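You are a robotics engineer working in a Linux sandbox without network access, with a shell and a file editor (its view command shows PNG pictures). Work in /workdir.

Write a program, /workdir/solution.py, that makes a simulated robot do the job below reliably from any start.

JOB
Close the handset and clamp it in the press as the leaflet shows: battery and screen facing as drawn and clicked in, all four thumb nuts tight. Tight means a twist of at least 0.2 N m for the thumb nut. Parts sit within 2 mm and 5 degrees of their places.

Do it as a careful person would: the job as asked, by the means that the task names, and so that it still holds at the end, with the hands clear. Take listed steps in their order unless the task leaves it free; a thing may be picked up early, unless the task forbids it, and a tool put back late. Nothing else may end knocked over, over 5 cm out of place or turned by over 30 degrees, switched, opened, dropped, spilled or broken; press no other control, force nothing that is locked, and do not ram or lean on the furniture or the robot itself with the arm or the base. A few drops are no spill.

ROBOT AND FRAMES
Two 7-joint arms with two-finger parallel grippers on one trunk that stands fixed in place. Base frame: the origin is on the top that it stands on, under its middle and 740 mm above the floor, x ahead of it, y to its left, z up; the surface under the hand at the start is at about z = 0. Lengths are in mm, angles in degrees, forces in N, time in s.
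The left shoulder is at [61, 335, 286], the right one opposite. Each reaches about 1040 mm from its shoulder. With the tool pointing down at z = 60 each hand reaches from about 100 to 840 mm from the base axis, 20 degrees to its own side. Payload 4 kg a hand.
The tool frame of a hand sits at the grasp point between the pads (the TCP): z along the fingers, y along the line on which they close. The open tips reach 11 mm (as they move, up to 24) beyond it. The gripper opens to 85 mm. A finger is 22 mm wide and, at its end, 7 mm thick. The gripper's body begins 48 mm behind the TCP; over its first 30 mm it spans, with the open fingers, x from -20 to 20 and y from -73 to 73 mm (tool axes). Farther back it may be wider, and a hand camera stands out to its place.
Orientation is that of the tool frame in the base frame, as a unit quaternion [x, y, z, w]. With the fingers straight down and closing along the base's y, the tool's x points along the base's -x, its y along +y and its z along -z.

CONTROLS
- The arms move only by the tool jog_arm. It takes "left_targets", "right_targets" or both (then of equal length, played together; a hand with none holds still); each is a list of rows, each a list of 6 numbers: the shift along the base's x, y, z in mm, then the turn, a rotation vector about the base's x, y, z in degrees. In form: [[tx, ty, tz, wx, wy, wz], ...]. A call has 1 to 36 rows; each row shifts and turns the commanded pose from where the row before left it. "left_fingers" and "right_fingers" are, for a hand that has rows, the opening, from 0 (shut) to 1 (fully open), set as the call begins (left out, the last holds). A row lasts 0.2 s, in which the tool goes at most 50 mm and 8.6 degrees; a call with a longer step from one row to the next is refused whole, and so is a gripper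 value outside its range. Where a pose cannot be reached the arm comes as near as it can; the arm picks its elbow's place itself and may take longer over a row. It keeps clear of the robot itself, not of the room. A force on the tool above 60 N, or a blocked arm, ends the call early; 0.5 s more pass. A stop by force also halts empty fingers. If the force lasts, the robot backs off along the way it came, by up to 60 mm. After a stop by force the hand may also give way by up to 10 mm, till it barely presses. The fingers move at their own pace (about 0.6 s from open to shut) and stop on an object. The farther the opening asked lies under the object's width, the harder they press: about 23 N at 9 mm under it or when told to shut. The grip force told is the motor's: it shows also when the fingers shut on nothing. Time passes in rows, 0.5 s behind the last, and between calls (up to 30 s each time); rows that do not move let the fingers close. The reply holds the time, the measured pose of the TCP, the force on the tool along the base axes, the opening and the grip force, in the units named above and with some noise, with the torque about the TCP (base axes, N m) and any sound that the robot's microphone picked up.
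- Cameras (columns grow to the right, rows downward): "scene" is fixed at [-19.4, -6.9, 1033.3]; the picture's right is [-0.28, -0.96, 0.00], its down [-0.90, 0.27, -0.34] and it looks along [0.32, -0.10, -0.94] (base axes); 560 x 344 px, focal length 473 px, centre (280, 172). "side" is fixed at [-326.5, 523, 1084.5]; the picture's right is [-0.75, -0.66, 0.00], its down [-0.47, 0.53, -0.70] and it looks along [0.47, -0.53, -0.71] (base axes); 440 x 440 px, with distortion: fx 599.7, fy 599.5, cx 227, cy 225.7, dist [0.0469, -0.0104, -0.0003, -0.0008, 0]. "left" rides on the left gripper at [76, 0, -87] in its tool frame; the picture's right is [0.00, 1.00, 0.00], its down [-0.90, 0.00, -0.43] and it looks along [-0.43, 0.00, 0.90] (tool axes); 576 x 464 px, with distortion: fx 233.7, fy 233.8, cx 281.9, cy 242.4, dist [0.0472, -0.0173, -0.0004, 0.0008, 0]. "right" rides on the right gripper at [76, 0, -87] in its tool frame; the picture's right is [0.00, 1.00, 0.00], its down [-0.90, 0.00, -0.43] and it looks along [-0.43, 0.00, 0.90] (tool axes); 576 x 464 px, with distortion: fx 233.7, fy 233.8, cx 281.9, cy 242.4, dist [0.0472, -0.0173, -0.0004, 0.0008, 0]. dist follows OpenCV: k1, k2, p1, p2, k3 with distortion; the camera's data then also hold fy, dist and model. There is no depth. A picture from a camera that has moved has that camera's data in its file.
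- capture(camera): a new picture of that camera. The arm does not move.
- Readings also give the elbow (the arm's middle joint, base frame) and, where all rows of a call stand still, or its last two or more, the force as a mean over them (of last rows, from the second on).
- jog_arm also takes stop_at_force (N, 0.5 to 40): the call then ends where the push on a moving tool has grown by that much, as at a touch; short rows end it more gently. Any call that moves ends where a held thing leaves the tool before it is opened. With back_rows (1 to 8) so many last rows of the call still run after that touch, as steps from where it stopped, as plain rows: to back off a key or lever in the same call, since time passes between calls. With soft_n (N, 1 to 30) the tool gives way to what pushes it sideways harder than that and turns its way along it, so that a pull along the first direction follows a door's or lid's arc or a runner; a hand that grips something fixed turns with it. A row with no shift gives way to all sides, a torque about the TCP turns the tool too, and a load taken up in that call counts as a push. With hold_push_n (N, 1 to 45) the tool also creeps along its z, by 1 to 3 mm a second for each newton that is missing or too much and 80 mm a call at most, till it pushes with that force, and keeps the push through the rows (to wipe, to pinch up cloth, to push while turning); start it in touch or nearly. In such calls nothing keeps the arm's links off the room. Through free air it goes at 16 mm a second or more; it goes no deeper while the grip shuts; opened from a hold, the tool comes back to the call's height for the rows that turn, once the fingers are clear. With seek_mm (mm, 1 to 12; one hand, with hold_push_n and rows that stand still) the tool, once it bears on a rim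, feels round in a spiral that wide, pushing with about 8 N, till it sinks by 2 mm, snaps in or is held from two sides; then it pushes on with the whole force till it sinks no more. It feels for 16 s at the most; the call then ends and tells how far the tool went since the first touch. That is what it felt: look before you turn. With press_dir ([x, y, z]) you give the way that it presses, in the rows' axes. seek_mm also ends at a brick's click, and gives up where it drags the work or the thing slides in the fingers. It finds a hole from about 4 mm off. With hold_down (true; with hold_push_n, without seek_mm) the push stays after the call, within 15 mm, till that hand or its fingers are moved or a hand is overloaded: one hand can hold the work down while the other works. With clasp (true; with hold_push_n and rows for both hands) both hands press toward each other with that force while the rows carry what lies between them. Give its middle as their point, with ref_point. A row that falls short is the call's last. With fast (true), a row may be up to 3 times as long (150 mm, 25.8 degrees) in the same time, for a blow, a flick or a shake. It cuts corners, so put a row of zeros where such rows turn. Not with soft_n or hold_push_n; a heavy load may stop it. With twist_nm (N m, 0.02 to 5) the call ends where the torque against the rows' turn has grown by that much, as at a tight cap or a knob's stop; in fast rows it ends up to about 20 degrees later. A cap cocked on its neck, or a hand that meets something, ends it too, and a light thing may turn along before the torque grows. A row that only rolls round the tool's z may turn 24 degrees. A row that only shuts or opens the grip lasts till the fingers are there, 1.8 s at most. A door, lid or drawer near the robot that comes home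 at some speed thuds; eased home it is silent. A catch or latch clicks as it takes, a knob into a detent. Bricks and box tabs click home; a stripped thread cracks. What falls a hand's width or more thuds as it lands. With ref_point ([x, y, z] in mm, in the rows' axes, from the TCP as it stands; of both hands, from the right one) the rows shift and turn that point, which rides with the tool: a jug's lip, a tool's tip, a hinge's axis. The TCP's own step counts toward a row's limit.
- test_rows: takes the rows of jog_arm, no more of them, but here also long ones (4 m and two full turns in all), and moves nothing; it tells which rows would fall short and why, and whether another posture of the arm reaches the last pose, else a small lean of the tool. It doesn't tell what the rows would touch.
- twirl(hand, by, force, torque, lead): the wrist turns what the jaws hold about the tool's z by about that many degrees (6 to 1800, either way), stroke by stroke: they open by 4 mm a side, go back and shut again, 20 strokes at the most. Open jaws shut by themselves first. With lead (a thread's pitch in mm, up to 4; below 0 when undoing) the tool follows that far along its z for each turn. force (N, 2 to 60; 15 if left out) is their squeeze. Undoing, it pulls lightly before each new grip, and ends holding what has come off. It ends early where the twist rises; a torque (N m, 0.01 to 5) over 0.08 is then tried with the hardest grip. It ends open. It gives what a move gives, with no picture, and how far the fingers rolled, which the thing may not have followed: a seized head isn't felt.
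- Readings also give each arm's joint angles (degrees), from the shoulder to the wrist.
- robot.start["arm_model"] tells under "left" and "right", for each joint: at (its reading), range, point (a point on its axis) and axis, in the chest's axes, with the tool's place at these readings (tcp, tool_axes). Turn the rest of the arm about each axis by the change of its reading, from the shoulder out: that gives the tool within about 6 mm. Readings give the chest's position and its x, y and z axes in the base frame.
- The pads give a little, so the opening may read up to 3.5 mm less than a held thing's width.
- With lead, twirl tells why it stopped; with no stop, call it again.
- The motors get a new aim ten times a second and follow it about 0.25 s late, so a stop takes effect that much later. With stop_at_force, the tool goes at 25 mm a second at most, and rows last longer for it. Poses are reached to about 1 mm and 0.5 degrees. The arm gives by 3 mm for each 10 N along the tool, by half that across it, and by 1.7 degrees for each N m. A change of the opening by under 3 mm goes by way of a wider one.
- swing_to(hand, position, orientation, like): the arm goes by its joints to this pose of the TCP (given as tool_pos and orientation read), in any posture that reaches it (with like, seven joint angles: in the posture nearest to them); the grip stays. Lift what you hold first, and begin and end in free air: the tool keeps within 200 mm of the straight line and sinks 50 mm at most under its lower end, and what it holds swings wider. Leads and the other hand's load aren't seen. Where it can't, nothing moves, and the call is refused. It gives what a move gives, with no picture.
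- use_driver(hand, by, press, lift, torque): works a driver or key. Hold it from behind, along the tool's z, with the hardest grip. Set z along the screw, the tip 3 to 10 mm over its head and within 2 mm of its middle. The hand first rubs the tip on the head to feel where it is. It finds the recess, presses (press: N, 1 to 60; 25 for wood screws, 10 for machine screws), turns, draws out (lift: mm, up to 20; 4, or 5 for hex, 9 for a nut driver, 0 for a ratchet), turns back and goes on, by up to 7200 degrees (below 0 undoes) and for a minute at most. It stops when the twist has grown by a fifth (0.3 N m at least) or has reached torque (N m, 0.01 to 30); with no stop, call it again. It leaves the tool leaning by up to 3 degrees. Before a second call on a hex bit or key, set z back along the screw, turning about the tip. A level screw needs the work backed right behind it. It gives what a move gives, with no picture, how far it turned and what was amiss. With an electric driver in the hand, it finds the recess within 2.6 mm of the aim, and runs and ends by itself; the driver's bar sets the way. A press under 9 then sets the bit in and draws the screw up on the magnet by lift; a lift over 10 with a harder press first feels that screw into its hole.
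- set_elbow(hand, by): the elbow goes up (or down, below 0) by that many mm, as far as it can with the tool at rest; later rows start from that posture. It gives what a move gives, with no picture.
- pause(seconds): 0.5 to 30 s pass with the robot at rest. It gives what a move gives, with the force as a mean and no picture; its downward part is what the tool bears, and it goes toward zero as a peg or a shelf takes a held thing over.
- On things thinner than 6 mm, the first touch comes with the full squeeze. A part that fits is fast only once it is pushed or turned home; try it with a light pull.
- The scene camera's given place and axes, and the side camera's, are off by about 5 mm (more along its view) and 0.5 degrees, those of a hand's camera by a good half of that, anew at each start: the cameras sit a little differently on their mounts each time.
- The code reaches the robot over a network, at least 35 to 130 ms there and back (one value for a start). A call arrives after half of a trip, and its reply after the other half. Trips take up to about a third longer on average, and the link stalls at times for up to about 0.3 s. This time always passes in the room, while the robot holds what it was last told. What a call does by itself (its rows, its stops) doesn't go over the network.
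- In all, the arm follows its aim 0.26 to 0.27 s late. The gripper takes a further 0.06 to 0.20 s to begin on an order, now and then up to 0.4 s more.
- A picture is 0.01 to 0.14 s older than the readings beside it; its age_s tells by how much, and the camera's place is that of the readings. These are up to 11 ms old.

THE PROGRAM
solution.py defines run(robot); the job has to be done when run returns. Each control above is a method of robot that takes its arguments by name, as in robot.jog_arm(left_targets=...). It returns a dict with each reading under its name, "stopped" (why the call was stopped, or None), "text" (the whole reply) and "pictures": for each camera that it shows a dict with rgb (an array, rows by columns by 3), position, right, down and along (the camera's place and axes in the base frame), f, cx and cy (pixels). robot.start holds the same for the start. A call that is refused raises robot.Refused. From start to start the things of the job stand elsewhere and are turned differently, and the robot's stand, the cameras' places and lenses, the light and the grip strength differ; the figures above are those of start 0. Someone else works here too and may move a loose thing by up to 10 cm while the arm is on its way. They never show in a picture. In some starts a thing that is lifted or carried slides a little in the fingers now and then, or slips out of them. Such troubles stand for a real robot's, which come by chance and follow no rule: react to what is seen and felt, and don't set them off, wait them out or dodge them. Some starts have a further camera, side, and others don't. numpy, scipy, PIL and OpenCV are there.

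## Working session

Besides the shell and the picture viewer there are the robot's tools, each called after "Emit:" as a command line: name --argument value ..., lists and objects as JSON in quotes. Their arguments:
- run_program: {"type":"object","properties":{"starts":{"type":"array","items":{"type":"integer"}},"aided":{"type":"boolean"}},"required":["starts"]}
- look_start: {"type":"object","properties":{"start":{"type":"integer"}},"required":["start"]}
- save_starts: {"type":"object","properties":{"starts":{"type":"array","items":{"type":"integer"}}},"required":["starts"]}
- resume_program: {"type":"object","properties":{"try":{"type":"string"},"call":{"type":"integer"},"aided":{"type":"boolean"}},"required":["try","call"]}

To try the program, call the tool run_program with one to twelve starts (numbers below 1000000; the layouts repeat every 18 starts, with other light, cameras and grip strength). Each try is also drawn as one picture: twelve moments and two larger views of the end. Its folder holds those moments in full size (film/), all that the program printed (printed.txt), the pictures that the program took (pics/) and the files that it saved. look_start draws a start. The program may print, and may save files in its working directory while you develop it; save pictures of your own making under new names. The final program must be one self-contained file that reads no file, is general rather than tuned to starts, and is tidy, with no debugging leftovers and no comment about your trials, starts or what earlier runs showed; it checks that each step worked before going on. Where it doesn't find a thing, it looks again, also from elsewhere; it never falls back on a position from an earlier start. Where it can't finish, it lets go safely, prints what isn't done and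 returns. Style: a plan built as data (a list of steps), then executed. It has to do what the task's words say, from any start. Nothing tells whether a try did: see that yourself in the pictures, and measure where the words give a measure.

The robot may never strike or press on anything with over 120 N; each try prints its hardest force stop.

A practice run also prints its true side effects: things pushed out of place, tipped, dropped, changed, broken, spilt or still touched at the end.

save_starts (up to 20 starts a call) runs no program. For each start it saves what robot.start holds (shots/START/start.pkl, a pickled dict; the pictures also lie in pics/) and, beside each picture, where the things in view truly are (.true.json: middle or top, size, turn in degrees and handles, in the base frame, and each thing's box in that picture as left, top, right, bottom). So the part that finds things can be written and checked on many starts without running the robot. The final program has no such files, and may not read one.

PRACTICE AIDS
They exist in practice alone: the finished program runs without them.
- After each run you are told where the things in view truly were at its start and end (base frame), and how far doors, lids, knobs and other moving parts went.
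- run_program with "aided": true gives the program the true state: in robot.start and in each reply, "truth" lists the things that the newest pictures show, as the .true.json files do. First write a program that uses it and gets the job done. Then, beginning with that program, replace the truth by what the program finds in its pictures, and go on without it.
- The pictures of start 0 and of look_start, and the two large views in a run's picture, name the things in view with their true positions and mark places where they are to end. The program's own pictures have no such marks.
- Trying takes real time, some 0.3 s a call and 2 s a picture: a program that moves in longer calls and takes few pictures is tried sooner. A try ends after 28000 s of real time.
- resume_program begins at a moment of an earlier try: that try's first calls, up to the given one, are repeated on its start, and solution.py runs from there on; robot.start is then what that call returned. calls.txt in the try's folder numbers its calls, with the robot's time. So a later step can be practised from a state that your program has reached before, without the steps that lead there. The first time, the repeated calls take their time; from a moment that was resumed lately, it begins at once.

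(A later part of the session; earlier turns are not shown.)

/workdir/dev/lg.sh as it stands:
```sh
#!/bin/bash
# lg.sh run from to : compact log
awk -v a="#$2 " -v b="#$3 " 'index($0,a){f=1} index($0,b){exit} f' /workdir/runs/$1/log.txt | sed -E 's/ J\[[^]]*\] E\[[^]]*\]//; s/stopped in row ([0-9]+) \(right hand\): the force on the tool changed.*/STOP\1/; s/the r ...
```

Emit:
run_program --starts '[0,1,3,9,12,17,13,14,15,16,2,7]' --aided true

```text
start 0: the program ran to its end; ended at 934 s after 607 calls; force stops 0; side effects: none; picture: runs/023_start0/film.png
truly, at the start (base frame, mm): press base middle [345.0, -105.0, 25.0], turned -90.0 degrees; blue silicone pad middle [278.0, 20.0, 16.0], turned -87.0 degrees; red silicone pad middle [420.0, 118.0, 17.0], turned -87.0 degrees; open handset middle [425.0, 28.0, 17.0], turned -87.0 degrees; press plate middle [403.0, -300.0, 22.0], turned -99.0 degrees; stop sleeve middle [262.0, -195.0, 15.0], turned -117.0 degrees; stop sleeve middle [194.0, -283.0, 7.0], turned 82.0 degrees; stop sleeve middle [286.0, -304.0, 15.0], turned 47.0 degrees; stop sleeve middle [447.0, -417.0, 10.0], turned -161.0 degrees; long battery middle [342.0, 188.0, 16.0], turned -87.0 degrees; new screen middle [273.0, 110.0, 16.0], turned -87.0 degrees; thumb nut middle [225.0, -401.0, 13.0], turned 144.0 degrees; thumb nut middle [106.0, -137.0, 8.0], turned -44.0 degrees; thumb nut middle [169.0, -84.0, 8.0], turned 9.0 degrees; thumb nut middle [147.0, -311.0, 8.0], turned 63.0 degrees; leaflet middle [614.0, -105.0, 133.0], turned -90.0 degrees
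truly, at the end (base frame, mm): press base middle [345.0, -105.0, 25.0], turned -90.0 degrees; blue silicone pad middle [345.0, -105.0, 18.0], turned -90.0 degrees; red silicone pad middle [345.0, -105.0, 32.0], turned -90.0 degrees; open handset middle [345.0, -105.0, 23.0], turned -90.0 degrees; press plate middle [403.0, -300.0, 22.0], turned -99.0 degrees; stop sleeve middle [294.0, -153.0, 26.0], turned -53.0 degrees; stop sleeve middle [194.0, -283.0, 7.0], turned 82.0 degrees; stop sleeve middle [293.0, -57.0, 26.0], turned 139.0 degrees; stop sleeve middle [397.0, -57.0, 26.0], turned -65.0 degrees; long battery middle [341.0, -113.0, 24.0], turned -90.0 degrees; new screen middle [345.0, -105.0, 28.0], turned -90.0 degrees; thumb nut middle [225.0, -401.0, 13.0], turned 144.0 degrees; thumb nut middle [106.0, -137.0, 8.0], turned -44.0 degrees; thumb nut middle [169.0, -84.0, 8.0], turned 9.0 degrees; thumb nut middle [147.0, -311.0, 8.0], turned 63.0 degrees; grey cloth tray middle [350.0, -640.0, 15.0], turned -90.0 degrees
[293] put sleeve 4 on its stud: no sleeve is to be seen within reach
[401] put sleeve 4 on its stud: no sleeve is to be seen within reach
[502] put sleeve 4 on its stud: no sleeve is to be seen within reach
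[602] put sleeve 4 on its stud: no sleeve is to be seen within reach
[607] Not done: put sleeve 4 on its stud; lay the clear plate on; screw on nut 1; screw on nut 2; screw on nut 3; screw on nut 4; tighten nut 1; tighten nut 2; tighten nut 3; tighten nut 4

start 1: the program ran to its end; ended at 752 s after 469 calls; force stops 0; side effects: none; picture: runs/023_start1/film.png
truly, at the start (base frame, mm): press base middle [295.0, -155.0, 25.0], turned -90.0 degrees; blue silicone pad middle [140.0, -22.0, 16.0], turned -89.0 degrees; red silicone pad middle [285.0, 70.0, 17.0], turned -89.0 degrees; open handset middle [287.0, -20.0, 17.0], turned -89.0 degrees; press plate middle [357.0, -336.0, 22.0], turned -109.0 degrees; stop sleeve middle [129.0, -162.0, 10.0], turned 15.0 degrees; stop sleeve middle [221.0, -403.0, 15.0], turned 93.0 degrees; stop sleeve middle [3.0, -433.0, 10.0], turned -37.0 degrees; stop sleeve middle [80.0, -445.0, 10.0], turned -30.0 degrees; long battery middle [210.0, 144.0, 16.0], turned -89.0 degrees; new screen middle [138.0, 68.0, 16.0], turned -89.0 degrees; thumb nut middle [196.0, -306.0, 13.0], turned 46.0 degrees; thumb nut middle [119.0, -200.0, 8.0], turned 176.0 degrees; thumb nut middle [417.0, -179.0, 8.0], turned -142.0 degrees; thumb nut middle [364.0, -465.0, 8.0], turned 108.0 degrees; leaflet middle [564.0, -155.0, 133.0], turned -90.0 degrees
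truly, at the end (base frame, mm): press base middle [295.0, -155.0, 25.0], turned -90.0 degrees; blue silicone pad middle [295.0, -155.0, 18.0], turned -90.0 degrees; red silicone pad middle [285.0, 70.0, 17.0], turned -89.0 degrees; open handset middle [295.0, -155.0, 23.0], turned -90.0 degrees; press plate middle [357.0, -336.0, 22.0], turned -109.0 degrees; stop sleeve middle [129.0, -162.0, 10.0], turned 15.0 degrees; stop sleeve middle [221.0, -403.0, 15.0], turned 93.0 degrees; stop sleeve middle [3.0, -433.0, 10.0], turned -37.0 degrees; stop sleeve middle [80.0, -445.0, 10.0], turned -30.0 degrees; long battery middle [291.0, -147.0, 26.0], turned -89.0 degrees; new screen middle [138.0, 68.0, 16.0], turned -89.0 degrees; thumb nut middle [196.0, -306.0, 13.0], turned 46.0 degrees; thumb nut middle [119.0, -200.0, 8.0], turned 176.0 degrees; thumb nut middle [417.0, -179.0, 8.0], turned -142.0 degrees; thumb nut middle [364.0, -465.0, 8.0], turned 108.0 degrees; grey cloth tray middle [300.0, -690.0, 15.0], turned -90.0 degrees
[158] click the battery in: the battery did not click in
[265] click the battery in: the fingers do not hold the battery
[365] click the battery in: no battery is to be seen within reach
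[464] click the battery in: no battery is to be seen within reach
[469] Not done: click the battery in; click the screen in; lay the red pad on the screen; put sleeve 1 on its stud; put sleeve 2 on its stud; put sleeve 3 on its stud; put sleeve 4 on its stud; lay the clear plate on; screw on nut 1; screw on nut 2; screw on nut 3; screw on nut 4; tighten nut 1; tighten nut 2; tighten nut 3; tighten nut 4

start 3: the program ran to its end; ended at 1534 s after 554 calls; force stops 0; side effects: none; picture: runs/023_start3/film.png
truly, at the start (base frame, mm): press base middle [345.0, -105.0, 25.0], turned -90.0 degrees; blue silicone pad middle [280.0, 15.0, 16.0], turned -90.0 degrees; red silicone pad middle [427.0, 105.0, 17.0], turned -90.0 degrees; open handset middle [427.0, 15.0, 17.0], turned -90.0 degrees; press plate middle [423.0, -290.0, 22.0], turned -90.0 degrees; stop sleeve middle [309.0, -389.0, 15.0], turned -144.0 degrees; stop sleeve middle [194.0, -69.0, 10.0], turned 126.0 degrees; stop sleeve middle [108.0, -162.0, 10.0], turned 37.0 degrees; stop sleeve middle [155.0, -233.0, 10.0], turned 50.0 degrees; long battery middle [353.0, 180.0, 16.0], turned -90.0 degrees; new screen middle [280.0, 105.0, 16.0], turned -90.0 degrees; thumb nut middle [136.0, -87.0, 8.0], turned 127.0 degrees; thumb nut middle [481.0, -135.0, 8.0], turned -51.0 degrees; thumb nut middle [265.0, -414.0, 10.0], turned 17.0 degrees; thumb nut middle [90.0, -207.0, 8.0], turned 116.0 degrees; leaflet middle [614.0, -105.0, 133.0], turned -90.0 degrees
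truly, at the end (base frame, mm): press base middle [345.0, -105.0, 25.0], turned -90.0 degrees; blue silicone pad middle [345.0, -105.0, 18.0], turned -90.0 degrees; red silicone pad middle [345.0, -105.0, 32.0], turned -90.0 degrees; open handset middle [345.0, -105.0, 23.0], turned -90.0 degrees; press plate middle [345.0, -106.0, 52.0], turned -90.0 degrees; stop sleeve middle [396.0, -57.0, 26.0], turned -35.0 degrees; stop sleeve middle [292.0, -154.0, 26.0], turned 172.0 degrees; stop sleeve middle [292.0, -57.0, 26.0], turned 83.0 degrees; stop sleeve middle [397.0, -153.0, 26.0], turned -61.0 degrees; long battery middle [341.0, -114.0, 24.0], turned -90.0 degrees; new screen middle [345.0, -105.0, 28.0], turned -90.0 degrees; thumb nut middle [397.0, -57.0, 51.0], turned 71.0 degrees; thumb nut middle [293.0, -153.0, 51.0], turned 163.0 degrees; thumb nut middle [293.0, -57.0, 51.0], turned 112.0 degrees; thumb nut middle [397.0, -153.0, 51.0], turned 70.0 degrees; grey cloth tray middle [350.0, -640.0, 15.0], turned -90.0 degrees
[200] put sleeve 1 on its stud: the fingers do not hold the sleeve
[554] The handset is closed and clamped.

start 9: the program ran to its end; ended at 703 s after 444 calls; force stops 0; side effects: none; picture: runs/023_start9/film.png
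truly, at the start (base frame, mm): press base middle [295.0, -55.0, 25.0], turned -90.0 degrees; blue silicone pad middle [206.0, 69.0, 16.0], turned -89.0 degrees; red silicone pad middle [351.0, 162.0, 17.0], turned -89.0 degrees; open handset middle [353.0, 72.0, 17.0], turned -89.0 degrees; press plate middle [373.0, -240.0, 22.0], turned -90.0 degrees; stop sleeve middle [437.0, -15.0, 10.0], turned -161.0 degrees; stop sleeve middle [432.0, -138.0, 15.0], turned 107.0 degrees; stop sleeve middle [269.0, -227.0, 15.0], turned 69.0 degrees; stop sleeve middle [21.0, -255.0, 10.0], turned -77.0 degrees; long battery middle [275.0, 235.0, 16.0], turned -89.0 degrees; new screen middle [204.0, 159.0, 16.0], turned -89.0 degrees; thumb nut middle [419.0, -73.0, 8.0], turned -12.0 degrees; thumb nut middle [176.0, -91.0, 8.0], turned -89.0 degrees; thumb nut middle [94.0, -149.0, 8.0], turned 176.0 degrees; thumb nut middle [128.0, -52.0, 8.0], turned 150.0 degrees; leaflet middle [564.0, -55.0, 133.0], turned -90.0 degrees
truly, at the end (base frame, mm): press base middle [295.0, -55.0, 25.0], turned -90.0 degrees; blue silicone pad middle [295.0, -55.0, 18.0], turned -90.0 degrees; red silicone pad middle [351.0, 162.0, 17.0], turned -89.0 degrees; open handset middle [295.0, -55.0, 23.0], turned -90.0 degrees; press plate middle [373.0, -240.0, 22.0], turned -90.0 degrees; stop sleeve middle [437.0, -15.0, 10.0], turned -161.0 degrees; stop sleeve middle [432.0, -138.0, 15.0], turned 107.0 degrees; stop sleeve middle [269.0, -227.0, 15.0], turned 69.0 degrees; stop sleeve middle [21.0, -255.0, 10.0], turned -77.0 degrees; long battery middle [288.0, -53.0, 26.0], turned -94.0 degrees; new screen middle [204.0, 159.0, 16.0], turned -89.0 degrees; thumb nut middle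 [419.0, -73.0, 8.0], turned -12.0 degrees; thumb nut middle [176.0, -91.0, 8.0], turned -89.0 degrees; thumb nut middle [94.0, -149.0, 8.0], turned 176.0 degrees; thumb nut middle [128.0, -52.0, 8.0], turned 150.0 degrees; grey cloth tray middle [300.0, -590.0, 15.0], turned -90.0 degrees
[135] click the battery in: the battery is not seen in its place
[234] click the battery in: no battery is to be seen within reach
[341] click the battery in: the fingers do not hold the battery
[439] click the battery in: no battery is to be seen within reach
[444] Not done: click the battery in; click the screen in; lay the red pad on the screen; put sleeve 1 on its stud; put sleeve 2 on its stud; put sleeve 3 on its stud; put sleeve 4 on its stud; lay the clear plate on; screw on nut 1; screw on nut 2; screw on nut 3; screw on nut 4; tighten nut 1; tighten nut 2; tighten nut 3; tighten nut 4

start 12: the program ran to its end; ended at 1022 s after 667 calls; force stops 0; side effects: none; picture: runs/023_start12/film.png
truly, at the start (base frame, mm): press base middle [345.0, -55.0, 25.0], turned -90.0 degrees; blue silicone pad middle [231.0, 83.0, 16.0], turned -94.0 degrees; red silicone pad middle [384.0, 163.0, 17.0], turned -94.0 degrees; open handset middle [378.0, 73.0, 17.0], turned -94.0 degrees; press plate middle [419.0, -302.0, 22.0], turned -180.0 degrees; stop sleeve middle [298.0, -368.0, 7.0], turned 178.0 degrees; stop sleeve middle [225.0, -279.0, 15.0], turned 107.0 degrees; stop sleeve middle [476.0, -56.0, 10.0], turned 130.0 degrees; stop sleeve middle [311.0, -191.0, 15.0], turned 104.0 degrees; long battery middle [315.0, 243.0, 16.0], turned -94.0 degrees; new screen middle [237.0, 173.0, 16.0], turned -94.0 degrees; thumb nut middle [134.0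, -98.0, 8.0], turned 89.0 degrees; thumb nut middle [271.0, -314.0, 13.0], turned 57.0 degrees; thumb nut middle [240.0, -175.0, 13.0], turned 7.0 degrees; thumb nut middle [77.0, -250.0, 8.0], turned 20.0 degrees; leaflet middle [614.0, -55.0, 133.0], turned -90.0 degrees
truly, at the end (base frame, mm): press base middle [345.0, -55.0, 25.0], turned -90.0 degrees; blue silicone pad middle [345.0, -55.0, 18.0], turned -90.0 degrees; red silicone pad middle [345.0, -55.0, 32.0], turned -90.0 degrees; open handset middle [345.0, -55.0, 23.0], turned -90.0 degrees; press plate middle [419.0, -302.0, 22.0], turned -180.0 degrees; stop sleeve middle [298.0, -368.0, 7.0], turned 178.0 degrees; stop sleeve middle [293.0, -7.0, 26.0], turned -177.0 degrees; stop sleeve middle [292.0, -103.0, 26.0], turned -155.0 degrees; stop sleeve middle [397.0, -8.0, 26.0], turned -8.0 degrees; long battery middle [341.0, -63.0, 24.0], turned -90.0 degrees; new screen middle [345.0, -55.0, 28.0], turned -90.0 degrees; thumb nut middle [134.0, -98.0, 8.0], turned 89.0 degrees; thumb nut middle [271.0, -314.0, 13.0], turned 57.0 degrees; thumb nut middle [240.0, -175.0, 13.0], turned 7.0 degrees; thumb nut middle [77.0, -250.0, 8.0], turned 20.0 degrees; grey cloth tray middle [350.0, -590.0, 15.0], turned -90.0 degrees
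[323] put sleeve 4 on its stud: the fingers met something on their way down
[426] put sleeve 4 on its stud: no sleeve is to be seen within reach
[539] put sleeve 4 on its stud: the fingers met something on their way down
[658] put sleeve 4 on its stud: the fingers met something on their way down
[667] Not done: put sleeve 4 on its stud; lay the clear plate on; screw on nut 1; screw on nut 2; screw on nut 3; screw on nut 4; tighten nut 1; tighten nut 2; tighten nut 3; tighten nut 4

start 17: the program ran to its end; ended at 623 s after 414 calls; force stops 0; side effects: none; picture: runs/023_start17/film.png
truly, at the start (base frame, mm): press base middle [345.0, -105.0, 25.0], turned -90.0 degrees; blue silicone pad middle [253.0, 39.0, 16.0], turned -94.0 degrees; red silicone pad middle [406.0, 118.0, 17.0], turned -94.0 degrees; open handset middle [400.0, 28.0, 17.0], turned -94.0 degrees; press plate middle [411.0, -375.0, 22.0], turned 100.0 degrees; stop sleeve middle [151.0, -171.0, 10.0], turned 70.0 degrees; stop sleeve middle [171.0, -275.0, 10.0], turned -125.0 degrees; stop sleeve middle [154.0, -338.0, 10.0], turned -8.0 degrees; stop sleeve middle [424.0, -280.0, 15.0], turned 142.0 degrees; long battery middle [338.0, 198.0, 16.0], turned -94.0 degrees; new screen middle [259.0, 129.0, 16.0], turned -94.0 degrees; thumb nut middle [111.0, -193.0, 8.0], turned 94.0 degrees; thumb nut middle [483.0, -185.0, 13.0], turned 118.0 degrees; thumb nut middle [197.0, -188.0, 10.0], turned 161.0 degrees; thumb nut middle [286.0, -268.0, 13.0], turned -104.0 degrees; parts board middle [353.0, -295.0, 3.0], turned -90.0 degrees
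truly, at the end (base frame, mm): press base middle [345.0, -105.0, 25.0], turned -90.0 degrees; blue silicone pad middle [345.0, -105.0, 18.0], turned -90.0 degrees; red silicone pad middle [406.0, 118.0, 17.0], turned -94.0 degrees; open handset middle [345.0, -105.0, 23.0], turned -90.0 degrees; press plate middle [411.0, -375.0, 22.0], turned 100.0 degrees; stop sleeve middle [151.0, -171.0, 10.0], turned 70.0 degrees; stop sleeve middle [171.0, -275.0, 10.0], turned -125.0 degrees; stop sleeve middle [154.0, -338.0, 10.0], turned -8.0 degrees; stop sleeve middle [424.0, -280.0, 15.0], turned 142.0 degrees; long battery middle [336.0, 90.0, 19.0], turned 100.0 degrees; new screen middle [259.0, 129.0, 16.0], turned -94.0 degrees; thumb nut middle [111.0, -193.0, 8.0], turned 94.0 degrees; thumb nut middle [483.0, -185.0, 13.0], turned 118.0 degrees; thumb nut middle [197.0, -188.0, 10.0], turned 161.0 degrees; thumb nut middle [286.0, -268.0, 13.0], turned -104.0 degrees; grey cloth tray middle [350.0, -640.0, 15.0], turned -90.0 degrees
[108] click the battery in: the part slipped out of the fingers
[210] click the battery in: no battery is to be seen within reach
[308] click the battery in: no battery is to be seen within reach
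[409] click the battery in: no battery is to be seen within reach
[414] Not done: click the battery in; click the screen in; lay the red pad on the screen; put sleeve 1 on its stud; put sleeve 2 on its stud; put sleeve 3 on its stud; put sleeve 4 on its stud; lay the clear plate on; screw on nut 1; screw on nut 2; screw on nut 3; screw on nut 4; tighten nut 1; tighten nut 2; tighten nut 3; tighten nut 4

start 13: the program ran to its end; ended at 1510 s after 556 calls; force stops 0; side effects: none; picture: runs/023_start13/film.png
truly, at the start (base frame, mm): press base middle [295.0, -55.0, 25.0], turned -90.0 degrees; blue silicone pad middle [230.0, 65.0, 16.0], turned -90.0 degrees; red silicone pad middle [377.0, 155.0, 17.0], turned -90.0 degrees; open handset middle [377.0, 65.0, 17.0], turned -90.0 degrees; press plate middle [361.0, -313.0, 22.0], turned 8.0 degrees; stop sleeve middle [105.0, -164.0, 10.0], turned 103.0 degrees; stop sleeve middle [209.0, -183.0, 15.0], turned 42.0 degrees; stop sleeve middle [114.0, -128.0, 10.0], turned 147.0 degrees; stop sleeve middle [296.0, -156.0, 15.0], turned 108.0 degrees; long battery middle [303.0, 230.0, 16.0], turned -90.0 degrees; new screen middle [230.0, 155.0, 16.0], turned -90.0 degrees; thumb nut middle [88.0, -46.0, 8.0], turned 47.0 degrees; thumb nut middle [257.0, -195.0, 13.0], turned -73.0 degrees; thumb nut middle [159.0, -85.0, 8.0], turned -46.0 degrees; thumb nut middle [232.0, -284.0, 13.0], turned -155.0 degrees; leaflet middle [567.0, -71.0, 133.0], turned -90.0 degrees
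truly, at the end (base frame, mm): press base middle [295.0, -56.0, 25.0], turned -89.0 degrees; blue silicone pad middle [296.0, -56.0, 18.0], turned -89.0 degrees; red silicone pad middle [295.0, -56.0, 32.0], turned -90.0 degrees; open handset middle [295.0, -56.0, 23.0], turned -89.0 degrees; press plate middle [296.0, -57.0, 52.0], turned 90.0 degrees; stop sleeve middle [348.0, -104.0, 26.0], turned -32.0 degrees; stop sleeve middle [244.0, -105.0, 26.0], turned -93.0 degrees; stop sleeve middle [243.0, -9.0, 26.0], turned -167.0 degrees; stop sleeve middle [347.0, -7.0, 26.0], turned 162.0 degrees; long battery middle [291.0, -65.0, 24.0], turned -89.0 degrees; new screen middle [295.0, -56.0, 28.0], turned -89.0 degrees; thumb nut middle [243.0, -9.0, 51.0], turned -134.0 degrees; thumb nut middle [348.0, -104.0, 51.0], turned -92.0 degrees; thumb nut middle [347.0, -8.0, 51.0], turned -93.0 degrees; thumb nut middle [244.0, -105.0, 51.0], turned -135.0 degrees; grey cloth tray middle [300.0, -590.0, 15.0], turned -90.0 degrees
[332] screw on nut 2: the thumb nut is not where it was seen
[556] The handset is closed and clamped.

start 14: the program ran to its end; ended at 1660 s after 654 calls; force stops 0; side effects: none; picture: runs/023_start14/film.png
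truly, at the start (base frame, mm): press base middle [345.0, -105.0, 25.0], turned -90.0 degrees; blue silicone pad middle [274.0, 23.0, 16.0], turned -91.0 degrees; red silicone pad middle [422.0, 112.0, 17.0], turned -91.0 degrees; open handset middle [421.0, 22.0, 17.0], turned -91.0 degrees; press plate middle [389.0, -300.0, 22.0], turned 0.0 degrees; stop sleeve middle [218.0, -109.0, 10.0], turned 7.0 degrees; stop sleeve middle [106.0, -206.0, 10.0], turned 140.0 degrees; stop sleeve middle [98.0, -138.0, 10.0], turned 26.0 degrees; stop sleeve middle [204.0, -389.0, 15.0], turned -121.0 degrees; long battery middle [348.0, 188.0, 16.0], turned -91.0 degrees; new screen middle [275.0, 113.0, 16.0], turned -91.0 degrees; thumb nut middle [228.0, -252.0, 13.0], turned 11.0 degrees; thumb nut middle [127.0, -44.0, 8.0], turned 53.0 degrees; thumb nut middle [139.0, -132.0, 8.0], turned -26.0 degrees; thumb nut middle [298.0, -337.0, 13.0], turned -140.0 degrees; parts board middle [347.0, 95.0, 7.0], turned -91.0 degrees
truly, at the end (base frame, mm): press base middle [345.0, -104.0, 25.0], turned -90.0 degrees; blue silicone pad middle [345.0, -104.0, 18.0], turned -90.0 degrees; red silicone pad middle [345.0, -104.0, 32.0], turned -90.0 degrees; open handset middle [345.0, -104.0, 23.0], turned -90.0 degrees; press plate middle [345.0, -104.0, 52.0], turned 91.0 degrees; stop sleeve middle [396.0, -56.0, 26.0], turned -128.0 degrees; stop sleeve middle [398.0, -152.0, 26.0], turned 23.0 degrees; stop sleeve middle [293.0, -153.0, 26.0], turned -133.0 degrees; stop sleeve middle [293.0, -56.0, 26.0], turned -32.0 degrees; long battery middle [341.0, -113.0, 24.0], turned -90.0 degrees; new screen middle [345.0, -104.0, 28.0], turned -90.0 degrees; thumb nut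 middle [397.0, -152.0, 51.0], turned -18.0 degrees; thumb nut middle [397.0, -56.0, 51.0], turned -34.0 degrees; thumb nut middle [293.0, -57.0, 51.0], turned -47.0 degrees; thumb nut middle [293.0, -153.0, 51.0], turned -141.0 degrees; grey cloth tray middle [350.0, -640.0, 15.0], turned -90.0 degrees
[137] click the battery in: the battery is not seen in its place
[654] The handset is closed and clamped.

start 15: the program ran to its end; ended at 1417 s after 505 calls; force stops 0; side effects: none; picture: runs/023_start15/film.png
truly, at the start (base frame, mm): press base middle [345.0, -205.0, 25.0], turned -90.0 degrees; blue silicone pad middle [190.0, -81.0, 16.0], turned -88.0 degrees; red silicone pad middle [333.0, 14.0, 17.0], turned -88.0 degrees; open handset middle [336.0, -76.0, 17.0], turned -88.0 degrees; press plate middle [409.0, -436.0, 22.0], turned -165.0 degrees; stop sleeve middle [236.0, -197.0, 10.0], turned 31.0 degrees; stop sleeve middle [455.0, -203.0, 10.0], turned -61.0 degrees; stop sleeve middle [257.0, -411.0, 15.0], turned -7.0 degrees; stop sleeve middle [134.0, -443.0, 10.0], turned -42.0 degrees; long battery middle [256.0, 87.0, 16.0], turned -88.0 degrees; new screen middle [186.0, 9.0, 16.0], turned -88.0 degrees; thumb nut middle [463.0, -108.0, 8.0], turned 54.0 degrees; thumb nut middle [172.0, -236.0, 8.0], turned 146.0 degrees; thumb nut middle [215.0, -334.0, 13.0], turned 176.0 degrees; thumb nut middle [122.0, -396.0, 8.0], turned 59.0 degrees; parts board middle [260.0, -6.0, 7.0], turned -88.0 degrees
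truly, at the end (base frame, mm): press base middle [344.0, -208.0, 25.0], turned -90.0 degrees; blue silicone pad middle [344.0, -209.0, 18.0], turned -90.0 degrees; red silicone pad middle [345.0, -208.0, 32.0], turned -89.0 degrees; open handset middle [344.0, -208.0, 23.0], turned -89.0 degrees; press plate middle [343.0, -208.0, 52.0], turned -90.0 degrees; stop sleeve middle [292.0, -257.0, 26.0], turned -71.0 degrees; stop sleeve middle [396.0, -160.0, 26.0], turned 30.0 degrees; stop sleeve middle [292.0, -161.0, 26.0], turned 99.0 degrees; stop sleeve middle [396.0, -257.0, 26.0], turned -47.0 degrees; long battery middle [341.0, -217.0, 24.0], turned -89.0 degrees; new screen middle [344.0, -208.0, 28.0], turned -89.0 degrees; thumb nut middle [396.0, -160.0, 51.0], turned 23.0 degrees; thumb nut middle [292.0, -161.0, 51.0], turned 108.0 degrees; thumb nut middle [293.0, -257.0, 51.0], turned 166.0 degrees; thumb nut middle [397.0, -256.0, 51.0], turned 47.0 degrees; parts board middle [353.0, -395.0, 3.0], turned -90.0 degrees
[505] The handset is closed and clamped.

start 16: the program ran to its end; ended at 397 s after 268 calls; force stops 0; side effects: none; picture: runs/023_start16/film.png
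truly, at the start (base frame, mm): press base middle [345.0, -405.0, 25.0], turned -90.0 degrees; blue silicone pad middle [237.0, -261.0, 16.0], turned -91.0 degrees; red silicone pad middle [386.0, -174.0, 17.0], turned -91.0 degrees; open handset middle [384.0, -264.0, 17.0], turned -91.0 degrees; press plate middle [418.0, -648.0, 22.0], turned 93.0 degrees; stop sleeve middle [132.0, -579.0, 10.0], turned -157.0 degrees; stop sleeve middle [451.0, -361.0, 10.0], turned 92.0 degrees; stop sleeve middle [185.0, -608.0, 10.0], turned -86.0 degrees; stop sleeve middle [143.0, -436.0, 10.0], turned 88.0 degrees; long battery middle [313.0, -97.0, 16.0], turned -91.0 degrees; new screen middle [239.0, -171.0, 16.0], turned -91.0 degrees; thumb nut middle [303.0, -510.0, 13.0], turned 33.0 degrees; thumb nut middle [99.0, -679.0, 8.0], turned -4.0 degrees; thumb nut middle [111.0, -500.0, 8.0], turned 114.0 degrees; thumb nut middle [210.0, -432.0, 8.0], turned -59.0 degrees; yellow polishing cloth middle [137.0, -954.0, 14.0], its own corners [[160.0, -939.0, 1.0], [153.0, -1043.0, 1.0], [219.0, -1009.0, 30.0], [139.0, -811.0, 1.0]], 29% lying open
truly, at the end (base frame, mm): press base middle [345.0, -405.0, 25.0], turned -90.0 degrees; blue silicone pad middle [346.0, -405.0, 18.0], turned -90.0 degrees; red silicone pad middle [386.0, -174.0, 17.0], turned -91.0 degrees; open handset middle [345.0, -405.0, 23.0], turned -90.0 degrees; press plate middle [418.0, -648.0, 22.0], turned 93.0 degrees; stop sleeve middle [132.0, -579.0, 10.0], turned -157.0 degrees; stop sleeve middle [451.0, -361.0, 10.0], turned 92.0 degrees; stop sleeve middle [185.0, -608.0, 10.0], turned -86.0 degrees; stop sleeve middle [143.0, -436.0, 10.0], turned 88.0 degrees; long battery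 middle [341.0, -413.0, 24.0], turned -90.0 degrees; new screen middle [297.0, -319.0, 13.0], turned -94.0 degrees; thumb nut middle [303.0, -510.0, 13.0], turned 33.0 degrees; thumb nut middle [99.0, -679.0, 8.0], turned -4.0 degrees; thumb nut middle [111.0, -500.0, 8.0], turned 114.0 degrees; thumb nut middle [210.0, -432.0, 8.0], turned -59.0 degrees; parts board middle [353.0, -595.0, 3.0], turned -90.0 degrees
[123] click the screen in: the part slipped out of the fingers
[181] click the screen in: the part slipped out of the fingers
[222] click the screen in: no screen is to be seen within reach
[263] click the screen in: no screen is to be seen within reach
[268] Not done: click the screen in; lay the red pad on the screen; put sleeve 1 on its stud; put sleeve 2 on its stud; put sleeve 3 on its stud; put sleeve 4 on its stud; lay the clear plate on; screw on nut 1; screw on nut 2; screw on nut 3; screw on nut 4; tighten nut 1; tighten nut 2; tighten nut 3; tighten nut 4

start 2: the program ran to its end; ended at 1402 s after 487 calls; force stops 0; side effects: none; picture: runs/023_start2/film.png
truly, at the start (base frame, mm): press base middle [345.0, -105.0, 25.0], turned -90.0 degrees; blue silicone pad middle [280.0, 15.0, 16.0], turned -90.0 degrees; red silicone pad middle [427.0, 105.0, 17.0], turned -90.0 degrees; open handset middle [427.0, 15.0, 17.0], turned -90.0 degrees; press plate middle [423.0, -290.0, 22.0], turned -90.0 degrees; stop sleeve middle [465.0, -101.0, 10.0], turned -85.0 degrees; stop sleeve middle [345.0, -384.0, 15.0], turned -23.0 degrees; stop sleeve middle [188.0, -134.0, 10.0], turned 162.0 degrees; stop sleeve middle [231.0, -89.0, 10.0], turned 86.0 degrees; long battery middle [353.0, 180.0, 16.0], turned -90.0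 degrees; new screen middle [280.0, 105.0, 16.0], turned -90.0 degrees; thumb nut middle [152.0, -236.0, 8.0], turned 83.0 degrees; thumb nut middle [117.0, -103.0, 8.0], turned -161.0 degrees; thumb nut middle [185.0, -82.0, 8.0], turned 17.0 degrees; thumb nut middle [240.0, -293.0, 13.0], turned -108.0 degrees; leaflet middle [614.0, -105.0, 133.0], turned -90.0 degrees
truly, at the end (base frame, mm): press base middle [344.0, -106.0, 25.0], turned -91.0 degrees; blue silicone pad middle [343.0, -106.0, 18.0], turned -91.0 degrees; red silicone pad middle [343.0, -106.0, 32.0], turned -90.0 degrees; open handset middle [344.0, -106.0, 23.0], turned -91.0 degrees; press plate middle [343.0, -106.0, 52.0], turned -90.0 degrees; stop sleeve middle [397.0, -59.0, 26.0], turned 169.0 degrees; stop sleeve middle [291.0, -153.0, 26.0], turned 78.0 degrees; stop sleeve middle [395.0, -155.0, 26.0], turned 19.0 degrees; stop sleeve middle [293.0, -58.0, 26.0], turned 115.0 degrees; long battery middle [340.0, -114.0, 24.0], turned -91.0 degrees; new screen middle [344.0, -106.0, 28.0], turned -91.0 degrees; thumb nut middle [395.0, -155.0, 51.0], turned 14.0 degrees; thumb nut middle [291.0, -153.0, 51.0], turned 118.0 degrees; thumb nut middle [396.0, -59.0, 51.0], turned -25.0 degrees; thumb nut middle [292.0, -58.0, 51.0], turned -106.0 degrees; grey cloth tray middle [350.0, -640.0, 15.0], turned -90.0 degrees
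[487] The handset is closed and clamped.

start 7: the program ran to its end; ended at 1516 s after 515 calls; force stops 0; side effects: none; picture: runs/023_start7/film.png
truly, at the start (base frame, mm): press base middle [345.0, -405.0, 25.0], turned -90.0 degrees; blue silicone pad middle [266.0, -274.0, 16.0], turned -89.0 degrees; red silicone pad middle [412.0, -183.0, 17.0], turned -89.0 degrees; open handset middle [413.0, -273.0, 17.0], turned -89.0 degrees; press plate middle [423.0, -590.0, 22.0], turned -90.0 degrees; stop sleeve middle [465.0, -383.0, 10.0], turned 91.0 degrees; stop sleeve middle [149.0, -615.0, 10.0], turned 27.0 degrees; stop sleeve middle [179.0, -344.0, 10.0], turned -5.0 degrees; stop sleeve middle [392.0, -683.0, 15.0], turned 116.0 degrees; long battery middle [337.0, -109.0, 16.0], turned -89.0 degrees; new screen middle [265.0, -184.0, 16.0], turned -89.0 degrees; thumb nut middle [86.0, -688.0, 8.0], turned -174.0 degrees; thumb nut middle [222.0, -673.0, 13.0], turned 114.0 degrees; thumb nut middle [293.0, -560.0, 13.0], turned 94.0 degrees; thumb nut middle [177.0, -459.0, 8.0], turned 25.0 degrees; red scrap tray middle [365.0, 20.0, 15.0], turned -90.0 degrees
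truly, at the end (base frame, mm): press base middle [346.0, -404.0, 25.0], turned -89.0 degrees; blue silicone pad middle [346.0, -404.0, 18.0], turned -89.0 degrees; red silicone pad middle [346.0, -404.0, 32.0], turned -89.0 degrees; open handset middle [346.0, -404.0, 23.0], turned -89.0 degrees; press plate middle [345.0, -403.0, 52.0], turned -89.0 degrees; stop sleeve middle [295.0, -453.0, 26.0], turned -164.0 degrees; stop sleeve middle [293.0, -357.0, 26.0], turned 21.0 degrees; stop sleeve middle [398.0, -452.0, 26.0], turned -98.0 degrees; stop sleeve middle [397.0, -355.0, 26.0], turned -94.0 degrees; long battery middle [342.0, -413.0, 24.0], turned -89.0 degrees; new screen middle [346.0, -404.0, 28.0], turned -89.0 degrees; thumb nut middle [293.0, -357.0, 51.0], turned -110.0 degrees; thumb nut middle [294.0, -453.0, 51.0], turned 114.0 degrees; thumb nut middle [397.0, -356.0, 51.0], turned 118.0 degrees; thumb nut middle [398.0, -452.0, 51.0], turned 28.0 degrees; parts board middle [353.0, -595.0, 3.0], turned -90.0 degrees
[225] put sleeve 3 on its stud: the fingers do not hold the sleeve
[515] The handset is closed and clamped.
```

```bash
cd /workdir/dev; grep -n "KEYS" ../runs/023_start2/log.txt; for s in 1; do grep "===\|SETBACK\|PRINT" ../runs/023_start$s/log.txt; done; ./lg.sh 023_start1 100 162
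```

```text
419:KEYS ['stopped', 'text', 'clock', 'chest position', 'chest axes', 'fingers rolled', 'strokes', 'truth', 'pictures']
=== find the press and the parts  (call 0, t 0)
=== lay the blue pad on the base  (call 51, t 72)
=== lay the open handset on the pad  (call 81, t 136)
=== click the battery in  (call 107, t 170)
PRINT click the battery in: the battery did not click in
SETBACK in pick the fingers do not hold the battery
SETBACK in bring the fingers do not hold the battery
PRINT click the battery in: the fingers do not hold the battery
SETBACK in pick no battery is to be seen within reach
SETBACK in bring no battery is to be seen within reach
PRINT click the battery in: no battery is to be seen within reach
SETBACK in pick no battery is to be seen within reach
SETBACK in bring no battery is to be seen within reach
PRINT click the battery in: no battery is to be seen within reach
PRINT Not done: click the battery in; click the screen in; lay the red pad on the screen; put sleeve 1 on its stud; put sleeve 2 on its stud; put sleeve 3 on its stud; put sleeve 4 on its stud; lay the clear plate on; screw on nut 1; screw on nut 2; screw on nut 3; screw on nut 4; tighten nut 1; tighten nut 2; tighten nut 3; tighten nut 4
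  #100 j1 t156/337 [295.6, -154.5, 56.1] h-0.2 tilt0.3 gap58.6 F[0 0 0] 
  #101 j7 stop=7 t158/340 [296.5, -155.0, 45.7] h-0.1 tilt0.5 gap58.6 F[-1 -1 -1] STOP6
@ lower short 5.2
  #102 j3 hold=5 seek=4 pres=[0, 0, -1] t166/350 [295.0, -155.0, 39.8] h0.0 tilt0.5 gap58.6 F[-1  0  1] went: [-1.4, 0.1, -6.0] | stopped in row 3 (right hand): it sank a
  #103 j2 stop=7 t167/352 [295.1, -155.0, 39.8] h0.0 tilt0.5 gap58.6 F[0 0 0] STOP2
@ lower short -0.7
  #104 j1 fing=67 t168/353 [295.1, -155.0, 39.7] h0.0 tilt0.5 gap67.2 F[0 0 0] 
  #105 j2 t169/353 [296.1, -156.3, 87.7] h0.0 tilt0.5 gap67.2 F[0 0 0] 
  #107 capture v021 inspect open handset
@   measure score 0.63 err [-0.5  0.1  0.   0.   0.  -0.1]
@ inspect open handset off [-0.5  0.1  0.   0.   0.  -0.1] at [ 295.1 -155.    23.5] slope 0.0 err [0.1 0.  0. ] yaw -0.0 ttilt 0
=== click the battery in  (call 107, t 170)
  #108 j9 fing=45 t173/357 [212.0, 146.0, 86.6] h1.1 tilt0.1 gap45.4 F[0 1 0] 
  #110 capture v022 confirm battery
@ confirm battery at [210.9 143.7  16. ] slope 0.0 err [ 0.9 -0.3  0. ] yaw 0.1 ttilt 0
  #111 j1 t176/360 [210.7, 142.1, 62.5] h1.1 tilt0.3 gap45.4 F[0 0 0] 
  #112 j5 stop=6 t178/362 [209.4, 144.9, 36.5] h1.1 tilt0.3 gap45.4 F[0 0 0] 
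  #113 j1 t178/362 [211.0, 144.0, 38.2] h1.1 tilt0.6 gap45.4 F[0 0 0] 
  #114 j1 t179/363 [211.3, 143.2, 38.1] h1.1 tilt0.3 gap45.4 F[0 1 0] 
  #115 j1 t180/364 [211.1, 143.9, 36.9] h1.1 tilt0.3 gap45.4 F[1 0 0] 
  #116 j1 t181/364 [211.1, 144.2, 38.1] h1.1 tilt0.4 gap45.4 F[0 1 1] 
  #117 j1 t182/365 [209.8, 144.2, 38.0] h1.1 tilt0.4 gap45.4 F[-1  1  0] 
  #118 j1 t182/365 [211.2, 144.0, 36.6] h1.1 tilt0.3 gap45.4 F[-1  0  1] 
  #119 j1 fing=24 t184/367 [210.9, 144.0, 36.5] h1.1 tilt0.4 gap33.1 F[0 0 0] 
  #120 j2 t185/368 [211.5, 142.9, 84.8] h1.1 tilt0.3 gap33.1 F[0 0 0] 
  #121 j9 t188/371 [290.5, -166.0, 103.0] h-0.2 tilt0.1 gap33.1 F[0 0 0] 
  #123 capture v023 gauge battery
@ gauge battery change [-1.   0.2  0.3 -0.  -0.5  0.1] at [ 289.1 -166.2   82. ] slope 0.5 err [ 0.1 -0.2 -0. ] yaw -0.2 ttilt 0
  #124 j2 t190/374 [293.3, -161.6, 57.8] h0.2 tilt0.3 gap33.1 F[-1  1 -1] 
  #125 j1 t191/375 [292.6, -161.6, 57.0] h0.2 tilt0.3 gap33.1 F[0 0 0] 
  #126 j1 t191/375 [292.4, -162.7, 58.6] h-0.2 tilt0.9 gap33.1 F[-1  0  0] 
  #127 j1 t192/376 [292.7, -161.6, 57.8] h0.3 tilt0.5 gap33.1 F[1 1 0] 
  #128 j1 t193/377 [292.5, -163.3, 59.0] h-0.2 tilt0.3 gap33.1 F[0 1 0] 
  #129 j1 t194/378 [292.5, -162.2, 58.0] h0.3 tilt0.5 gap33.1 F[-1  0  0] 
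  #130 j6 stop=7 t196/381 [291.0, -163.0, 49.7] h0.3 tilt0.5 gap33.1 F[-1 -1  2] STOP6
@ lower short 5.3
  #131 j3 hold=5 seek=4 pres=[0, 0, -1] t213/406 [293.9, -152.1, 47.3] h1.3 tilt1.2 gap33.1 F[-1  0  4] went: [3.0, 10.4, -2.2]
  #132 j3 stop=7 t214/408 [293.8, -152.2, 47.3] h1.4 tilt1.1 gap33.1 F[-1  0  2] STOP3
@ lower short 2.9
  #133 j1 fing=41 t215/409 [294.0, -152.2, 48.0] h1.4 tilt1.2 gap40.7 F[ 0 -1  3] 
  #134 j2 t216/410 [294.8, -151.7, 94.8] h1.4 tilt1.3 gap40.7 F[0 0 0] 
  #136 capture v024 inspect battery
@   measure score 0.22 err [ 1.3  0.1  0.   0.   0.  -0.1]
  #137 j12 fing=85 t220/415 [291.1, -162.8, 97.7] h89.7 tilt0.2 gap85.1 F[0 1 0] 
  #139 capture v025 inspect battery
@   measure score 0.25 err [1.6 0.  0.  0.  0.  0. ]
@ inspect battery off [1.6 0.  0.  0.  0.  0. ] at [ 292.9 -162.8   23.4] slope 0.0 err [ -0.1 -11.8  -2.6] yaw -1.0 ttilt 1
  #140 j1 fing=0 t223/418 [293.8, -162.0, 56.7] h89.5 tilt0.2 gap0.1 F[-2  0  0] 
  #141 j10 stop=10 t226/421 [291.5, -162.2, 51.7] h89.6 tilt0.4 gap0.1 F[0 0 2] STOP9
@ lower short 5.3
  #142 j10 hold=6 t228/424 [290.0, -162.8, 50.6] h89.7 tilt0.2 gap0.1 F[ 0 -2  6] 
  #143 j10 hold=6 t231/428 [290.2, -162.6, 50.8] h89.7 tilt0.1 gap0.1 F[ 1 -1  4] 
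  #144 j10 hold=6 t233/431 [290.5, -162.4, 50.7] h89.7 tilt0.2 gap0.1 F[ 1 -2  5] 
  #145 j1 t234/432 [289.8, -162.6, 59.4] h89.7 tilt0.2 gap0.1 F[0 0 0] 
  #146 j1 fing=0 t235/433 [315.0, -162.5, 58.0] h89.7 tilt0.0 gap0.1 F[0 0 0] 
  #147 j11 stop=10 t238/435 [315.3, -162.3, 51.0] h89.8 tilt0.3 gap0.1 F[0 0 2] STOP9
@ lower short 4.6
  #148 j10 hold=6 t240/438 [315.0, -163.2, 50.4] h89.8 tilt0.4 gap0.1 F[-1 -1  6] 
  #149 j10 hold=6 t243/441 [315.3, -163.6, 50.2] h89.7 tilt0.2 gap0.1 F[-1 -3  7] 
  #150 j10 hold=6 t245/445 [315.5, -163.2, 50.4] h89.7 tilt0.2 gap0.1 F[ 0 -2  5] 
  #151 j1 t246/446 [314.6, -163.3, 58.0] h89.8 tilt0.2 gap0.1 F[ 0  0 -1] 
  #152 j2 fing=0 t247/447 [268.8, -162.5, 59.0] h89.7 tilt0.1 gap0.1 F[ 0 -1  0] 
  #153 j12 stop=10 t250/449 [267.8, -162.1, 50.8] h89.7 tilt0.2 gap0.1 F[-1 -1  3] STOP10
@ lower short 4.4
  #154 j10 hold=6 t252/453 [268.0, -162.0, 50.4] h89.6 tilt0.4 gap0.1 F[ 0 -2  7] 
  #155 j10 hold=6 t255/456 [267.6, -163.2, 50.4] h89.5 tilt0.2 gap0.1 F[ 0 -2  5] 
  #156 j10 hold=6 t258/460 [267.8, -163.5, 50.4] h89.6 tilt0.2 gap0.1 F[-1 -3  4] 
  #157 j1 t258/461 [266.7, -161.6, 59.3] h89.7 tilt0.0 gap0.1 F[1 1 1] 
  #158 j1 t259/461 [265.9, -160.2, 95.7] h89.6 tilt0.2 gap0.1 F[-1  0 -2] 
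PRINT click the battery in: the battery did not click in
  #160 j1 fing=10 t262/463 [265.9, -160.3, 95.3] h89.6 tilt0.0 gap10.2 F[ 0  0 -1] 
  #161 j10 stop=10 t264/465 [268.2, -163.4, 145.2] h89.6 tilt0.0 gap10.2 F[1 0 1] 
```

```bash
cd /workdir/dev; ./lg.sh 023_start17 88 125 200; echo; grep "^@  \|^@ survey\|SETBACK" ../runs/023_start17/log.txt | tail -60 | cut -c1-150 | head -48
```

```text
  #89 capture v020 gauge open handset
@ gauge open handset change [ 1.5 -0.2 -0.3  0.1 -0.7 -0.2] at [ 347.6 -102.2   78.4] slope 0.9 err [ 0.6 -0.2  0.9] yaw -0.2 ttilt 0
  #90 j1 t149/304 [344.1, -103.8, 56.0] h0.2 tilt0.9 gap58.7 F[ 0  0 -1] 
  #91 j1 t150/305 [344.4, -105.0, 56.2] h-0.5 tilt0.8 gap58.7 F[ 0 -1 -1] 
  #92 j7 stop=7 t152/307 [344.2, -105.3, 40.3] h-0.2 tilt0.8 gap58.7 F[0 1 0] STOP7
@ lower short -0.2
  #93 j1 fing=67 t154/308 [344.8, -105.9, 40.4] h-0.2 tilt0.8 gap67.3 F[0 0 0] 
  #94 j2 t155/309 [343.6, -105.1, 90.0] h-0.2 tilt0.9 gap67.3 F[0 0 0] 
  #96 capture v021 inspect open handset
@   measure score 0.57 err [ 0.1 -0.6  0.   0.   0.  -0.1]
@ inspect open handset off [ 0.1 -0.6  0.   0.   0.  -0.1] at [ 345.5 -105.    23.5] slope 0.0 err [0.5 0.  0. ] yaw 0.0 ttilt 0
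=== click the battery in  (call 96, t 156)
  #97 j9 fing=45 t159/313 [337.2, 196.9, 85.2] h-4.1 tilt0.3 gap44.6 F[0 0 1] 
  #99 capture v022 confirm battery
@ confirm battery at [338.1 198.7  16. ] slope 0.0 err [0.1 0.7 0. ] yaw -0.1 ttilt 0
  #100 j1 t161/315 [338.3, 199.1, 61.2] h-4.1 tilt0.5 gap45.2 F[0 0 0] 
  #101 j5 stop=6 t163/316 [340.3, 198.9, 38.0] h-4.1 tilt0.2 gap45.2 F[0 0 0] 
  #102 j1 t164/317 [337.5, 198.7, 38.1] h-4.1 tilt0.2 gap45.2 F[ 0  1 -1] 
  #103 j1 t164/318 [337.5, 198.7, 37.2] h-4.1 tilt0.2 gap44.7 F[0 0 0] 
  #104 j1 t165/318 [339.2, 198.4, 37.2] h-4.1 tilt0.2 gap45.2 F[0 0 0] 
  #105 j1 t166/319 [337.9, 198.6, 38.1] h-4.1 tilt0.4 gap45.2 F[0 0 0] 
  #106 j1 fing=24 t168/320 [337.9, 198.5, 38.2] h-4.1 tilt0.4 gap32.9 F[-1 -1  0] 
  #107 j2 t169/321 [338.1, 199.6, 86.1] h-4.1 tilt0.2 gap32.9 F[ 0  1 -1] 
  #108 j9 t170/323 [339.8, 60.4, 90.4] h1.0 tilt0.4 gap21.9 F[0 1 0] stopped in row 6 (right hand): the held thing left the tool; the commanded pose is now the measured one
SETBACK in bring the part slipped out of the fingers
PRINT click the battery in: the part slipped out of the fingers
  #110 j1 fing=34 t173/325 [338.9, 61.4, 90.2] h1.0 tilt0.4 gap34.1 F[0 0 1] 
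  #111 j10 stop=10 t176/327 [340.6, 59.6, 138.4] h1.0 tilt0.4 gap34.1 F[0 0 0] 
  #113 capture v023 check_press 
@ check_press 
@ recover 
  #115 capture v024 inspect battery
@   measure score 0.11 err [ 1.4 -1.7  3.2  0.7  1.3 -1. ]
  #116 j12 fing=85 t181/332 [341.3, -112.1, 96.2] h90.2 tilt0.1 gap85.2 F[-1  0  1] 
  #118 capture v025 inspect battery
@   measure score 0.09 err [ 1.3  1.8  0.   0.   0.  -0.1]
  #119 j14 fing=85 t186/336 [340.4, -112.6, 96.0] h-15.1 tilt0.5 gap85.2 F[ 0  0 -1] 
  #121 capture v026 inspect battery
@   measure score 0.07 err [ 1.3  1.8  0.   0.   0.  -0.1]
@ inspect battery NOT SEEN
  #122 j10 fing=85 t191/340 [178.3, -405.9, 232.1] h-30.1 tilt0.4 gap85.2 F[ 0 -1  0] 
  #124 capture v027 survey 

@    thumb nut [ 110.3 -192.1    7.5] slope 0 score 0.38 n6
@    sleeve [ 424.6 -279.6   14.5] slope 0 score 0.74 n8
@    sleeve [ 153.4 -338.1    9.5] slope 0 score 0.70 n7
@    sleeve [ 171.1 -275.     9.5] slope 0 score 0.66 n6
@    sleeve [ 150.  -170.5    9.5] slope 0 score 0.63 n7 cpu 36.9
@   measure score 0.64 err [-0.7 -0.3  0.   0.   0.  -0.1]
@   measure score 0.57 err [ 0.1 -0.6  0.   0.   0.  -0.1]
SETBACK in bring the part slipped out of the fingers
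@   measure score 0.11 err [ 1.4 -1.7  3.2  0.7  1.3 -1. ]
@   measure score 0.09 err [ 1.3  1.8  0.   0.   0.  -0.1]
@   measure score 0.07 err [ 1.3  1.8  0.   0.   0.  -0.1]
@ survey 
@    screen [259.2 129.2  16. ] slope 0 score 0.81 n4
@    red pad [406.3 118.8  16.5] slope 0 score 0.74 n3
@    clear plate [ 411.6 -373.9    9. ] slope 0 score 0.75 n3
@    thumb nut [ 483.6 -184.    12.5] slope 0 score 0.69 n6
@    thumb nut [ 196.5 -187.6    9.3] slope 22 score 0.63 n7
@    thumb nut [ 286.2 -267.4   12.5] slope 0 score 0.56 n7
@    thumb nut [ 110.4 -192.2    7.5] slope 0 score 0.39 n5
@    sleeve [ 153.4 -338.1    9.5] slope 0 score 0.71 n4
@    sleeve [ 424.6 -279.2   14.5] slope 0 score 0.68 n5
@    sleeve [ 171.2 -274.8    9.5] slope 0 score 0.67 n5
@    sleeve [ 150.1 -170.     9.5] slope 0 score 0.64 n5
@    battery [231.5 127.7  16. ] slope 0 score 0.43 n2 cpu 27.8
SETBACK in pick no battery is to be seen within reach
SETBACK in bring no battery is to be seen within reach
@   measure score 0.06 err [-1.6  1.9  0.   0.   0.  -0.2]
@   measure score 0.08 err [-1.5  2.   0.   0.   0.  -0.1]
@   measure score 0.09 err [ 1.4  2.   0.   0.   0.  -0.2]
@ survey 
@    screen [259.2 128.8  16. ] slope 0 score 0.80 n4
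@    red pad [406.2 118.5  16.5] slope 0 score 0.73 n3
@    clear plate [ 411.7 -373.8    9. ] slope 0 score 0.74 n3
@    thumb nut [ 483.6 -184.2   12.5] slope 0 score 0.67 n6
@    thumb nut [ 196.8 -187.6    9.7] slope 23 score 0.65 n7
@    thumb nut [ 286.4 -267.3   12.5] slope 0 score 0.54 n7
@    thumb nut [ 110.5 -192.2    7.5] slope 0 score 0.41 n6
@    sleeve [ 153.6 -338.     9.5] slope 0 score 0.66 n4
@    sleeve [ 424.7 -279.1   14.5] slope 0 score 0.64 n5
@    sleeve [ 171.3 -274.9    9.5] slope 0 score 0.62 n6
@    sleeve [ 150.3 -170.1    9.5] slope 0 score 0.62 n5 cpu 30.8
SETBACK in pick no battery is to be seen within reach
SETBACK in bring no battery is to be seen within reach
@   measure score 0.06 err [-1.7  1.9  0.   0.   0.  -0.1]
@   measure score 0.09 err [ 1.3  1.8  0.   0.   0.  -0.2]
@   measure score 0.09 err [ 1.3  1.8  0.   0.   0.  -0.2]
@ survey 
@    screen [259.1 129.   16. ] slope 0 score 0.81 n4
```

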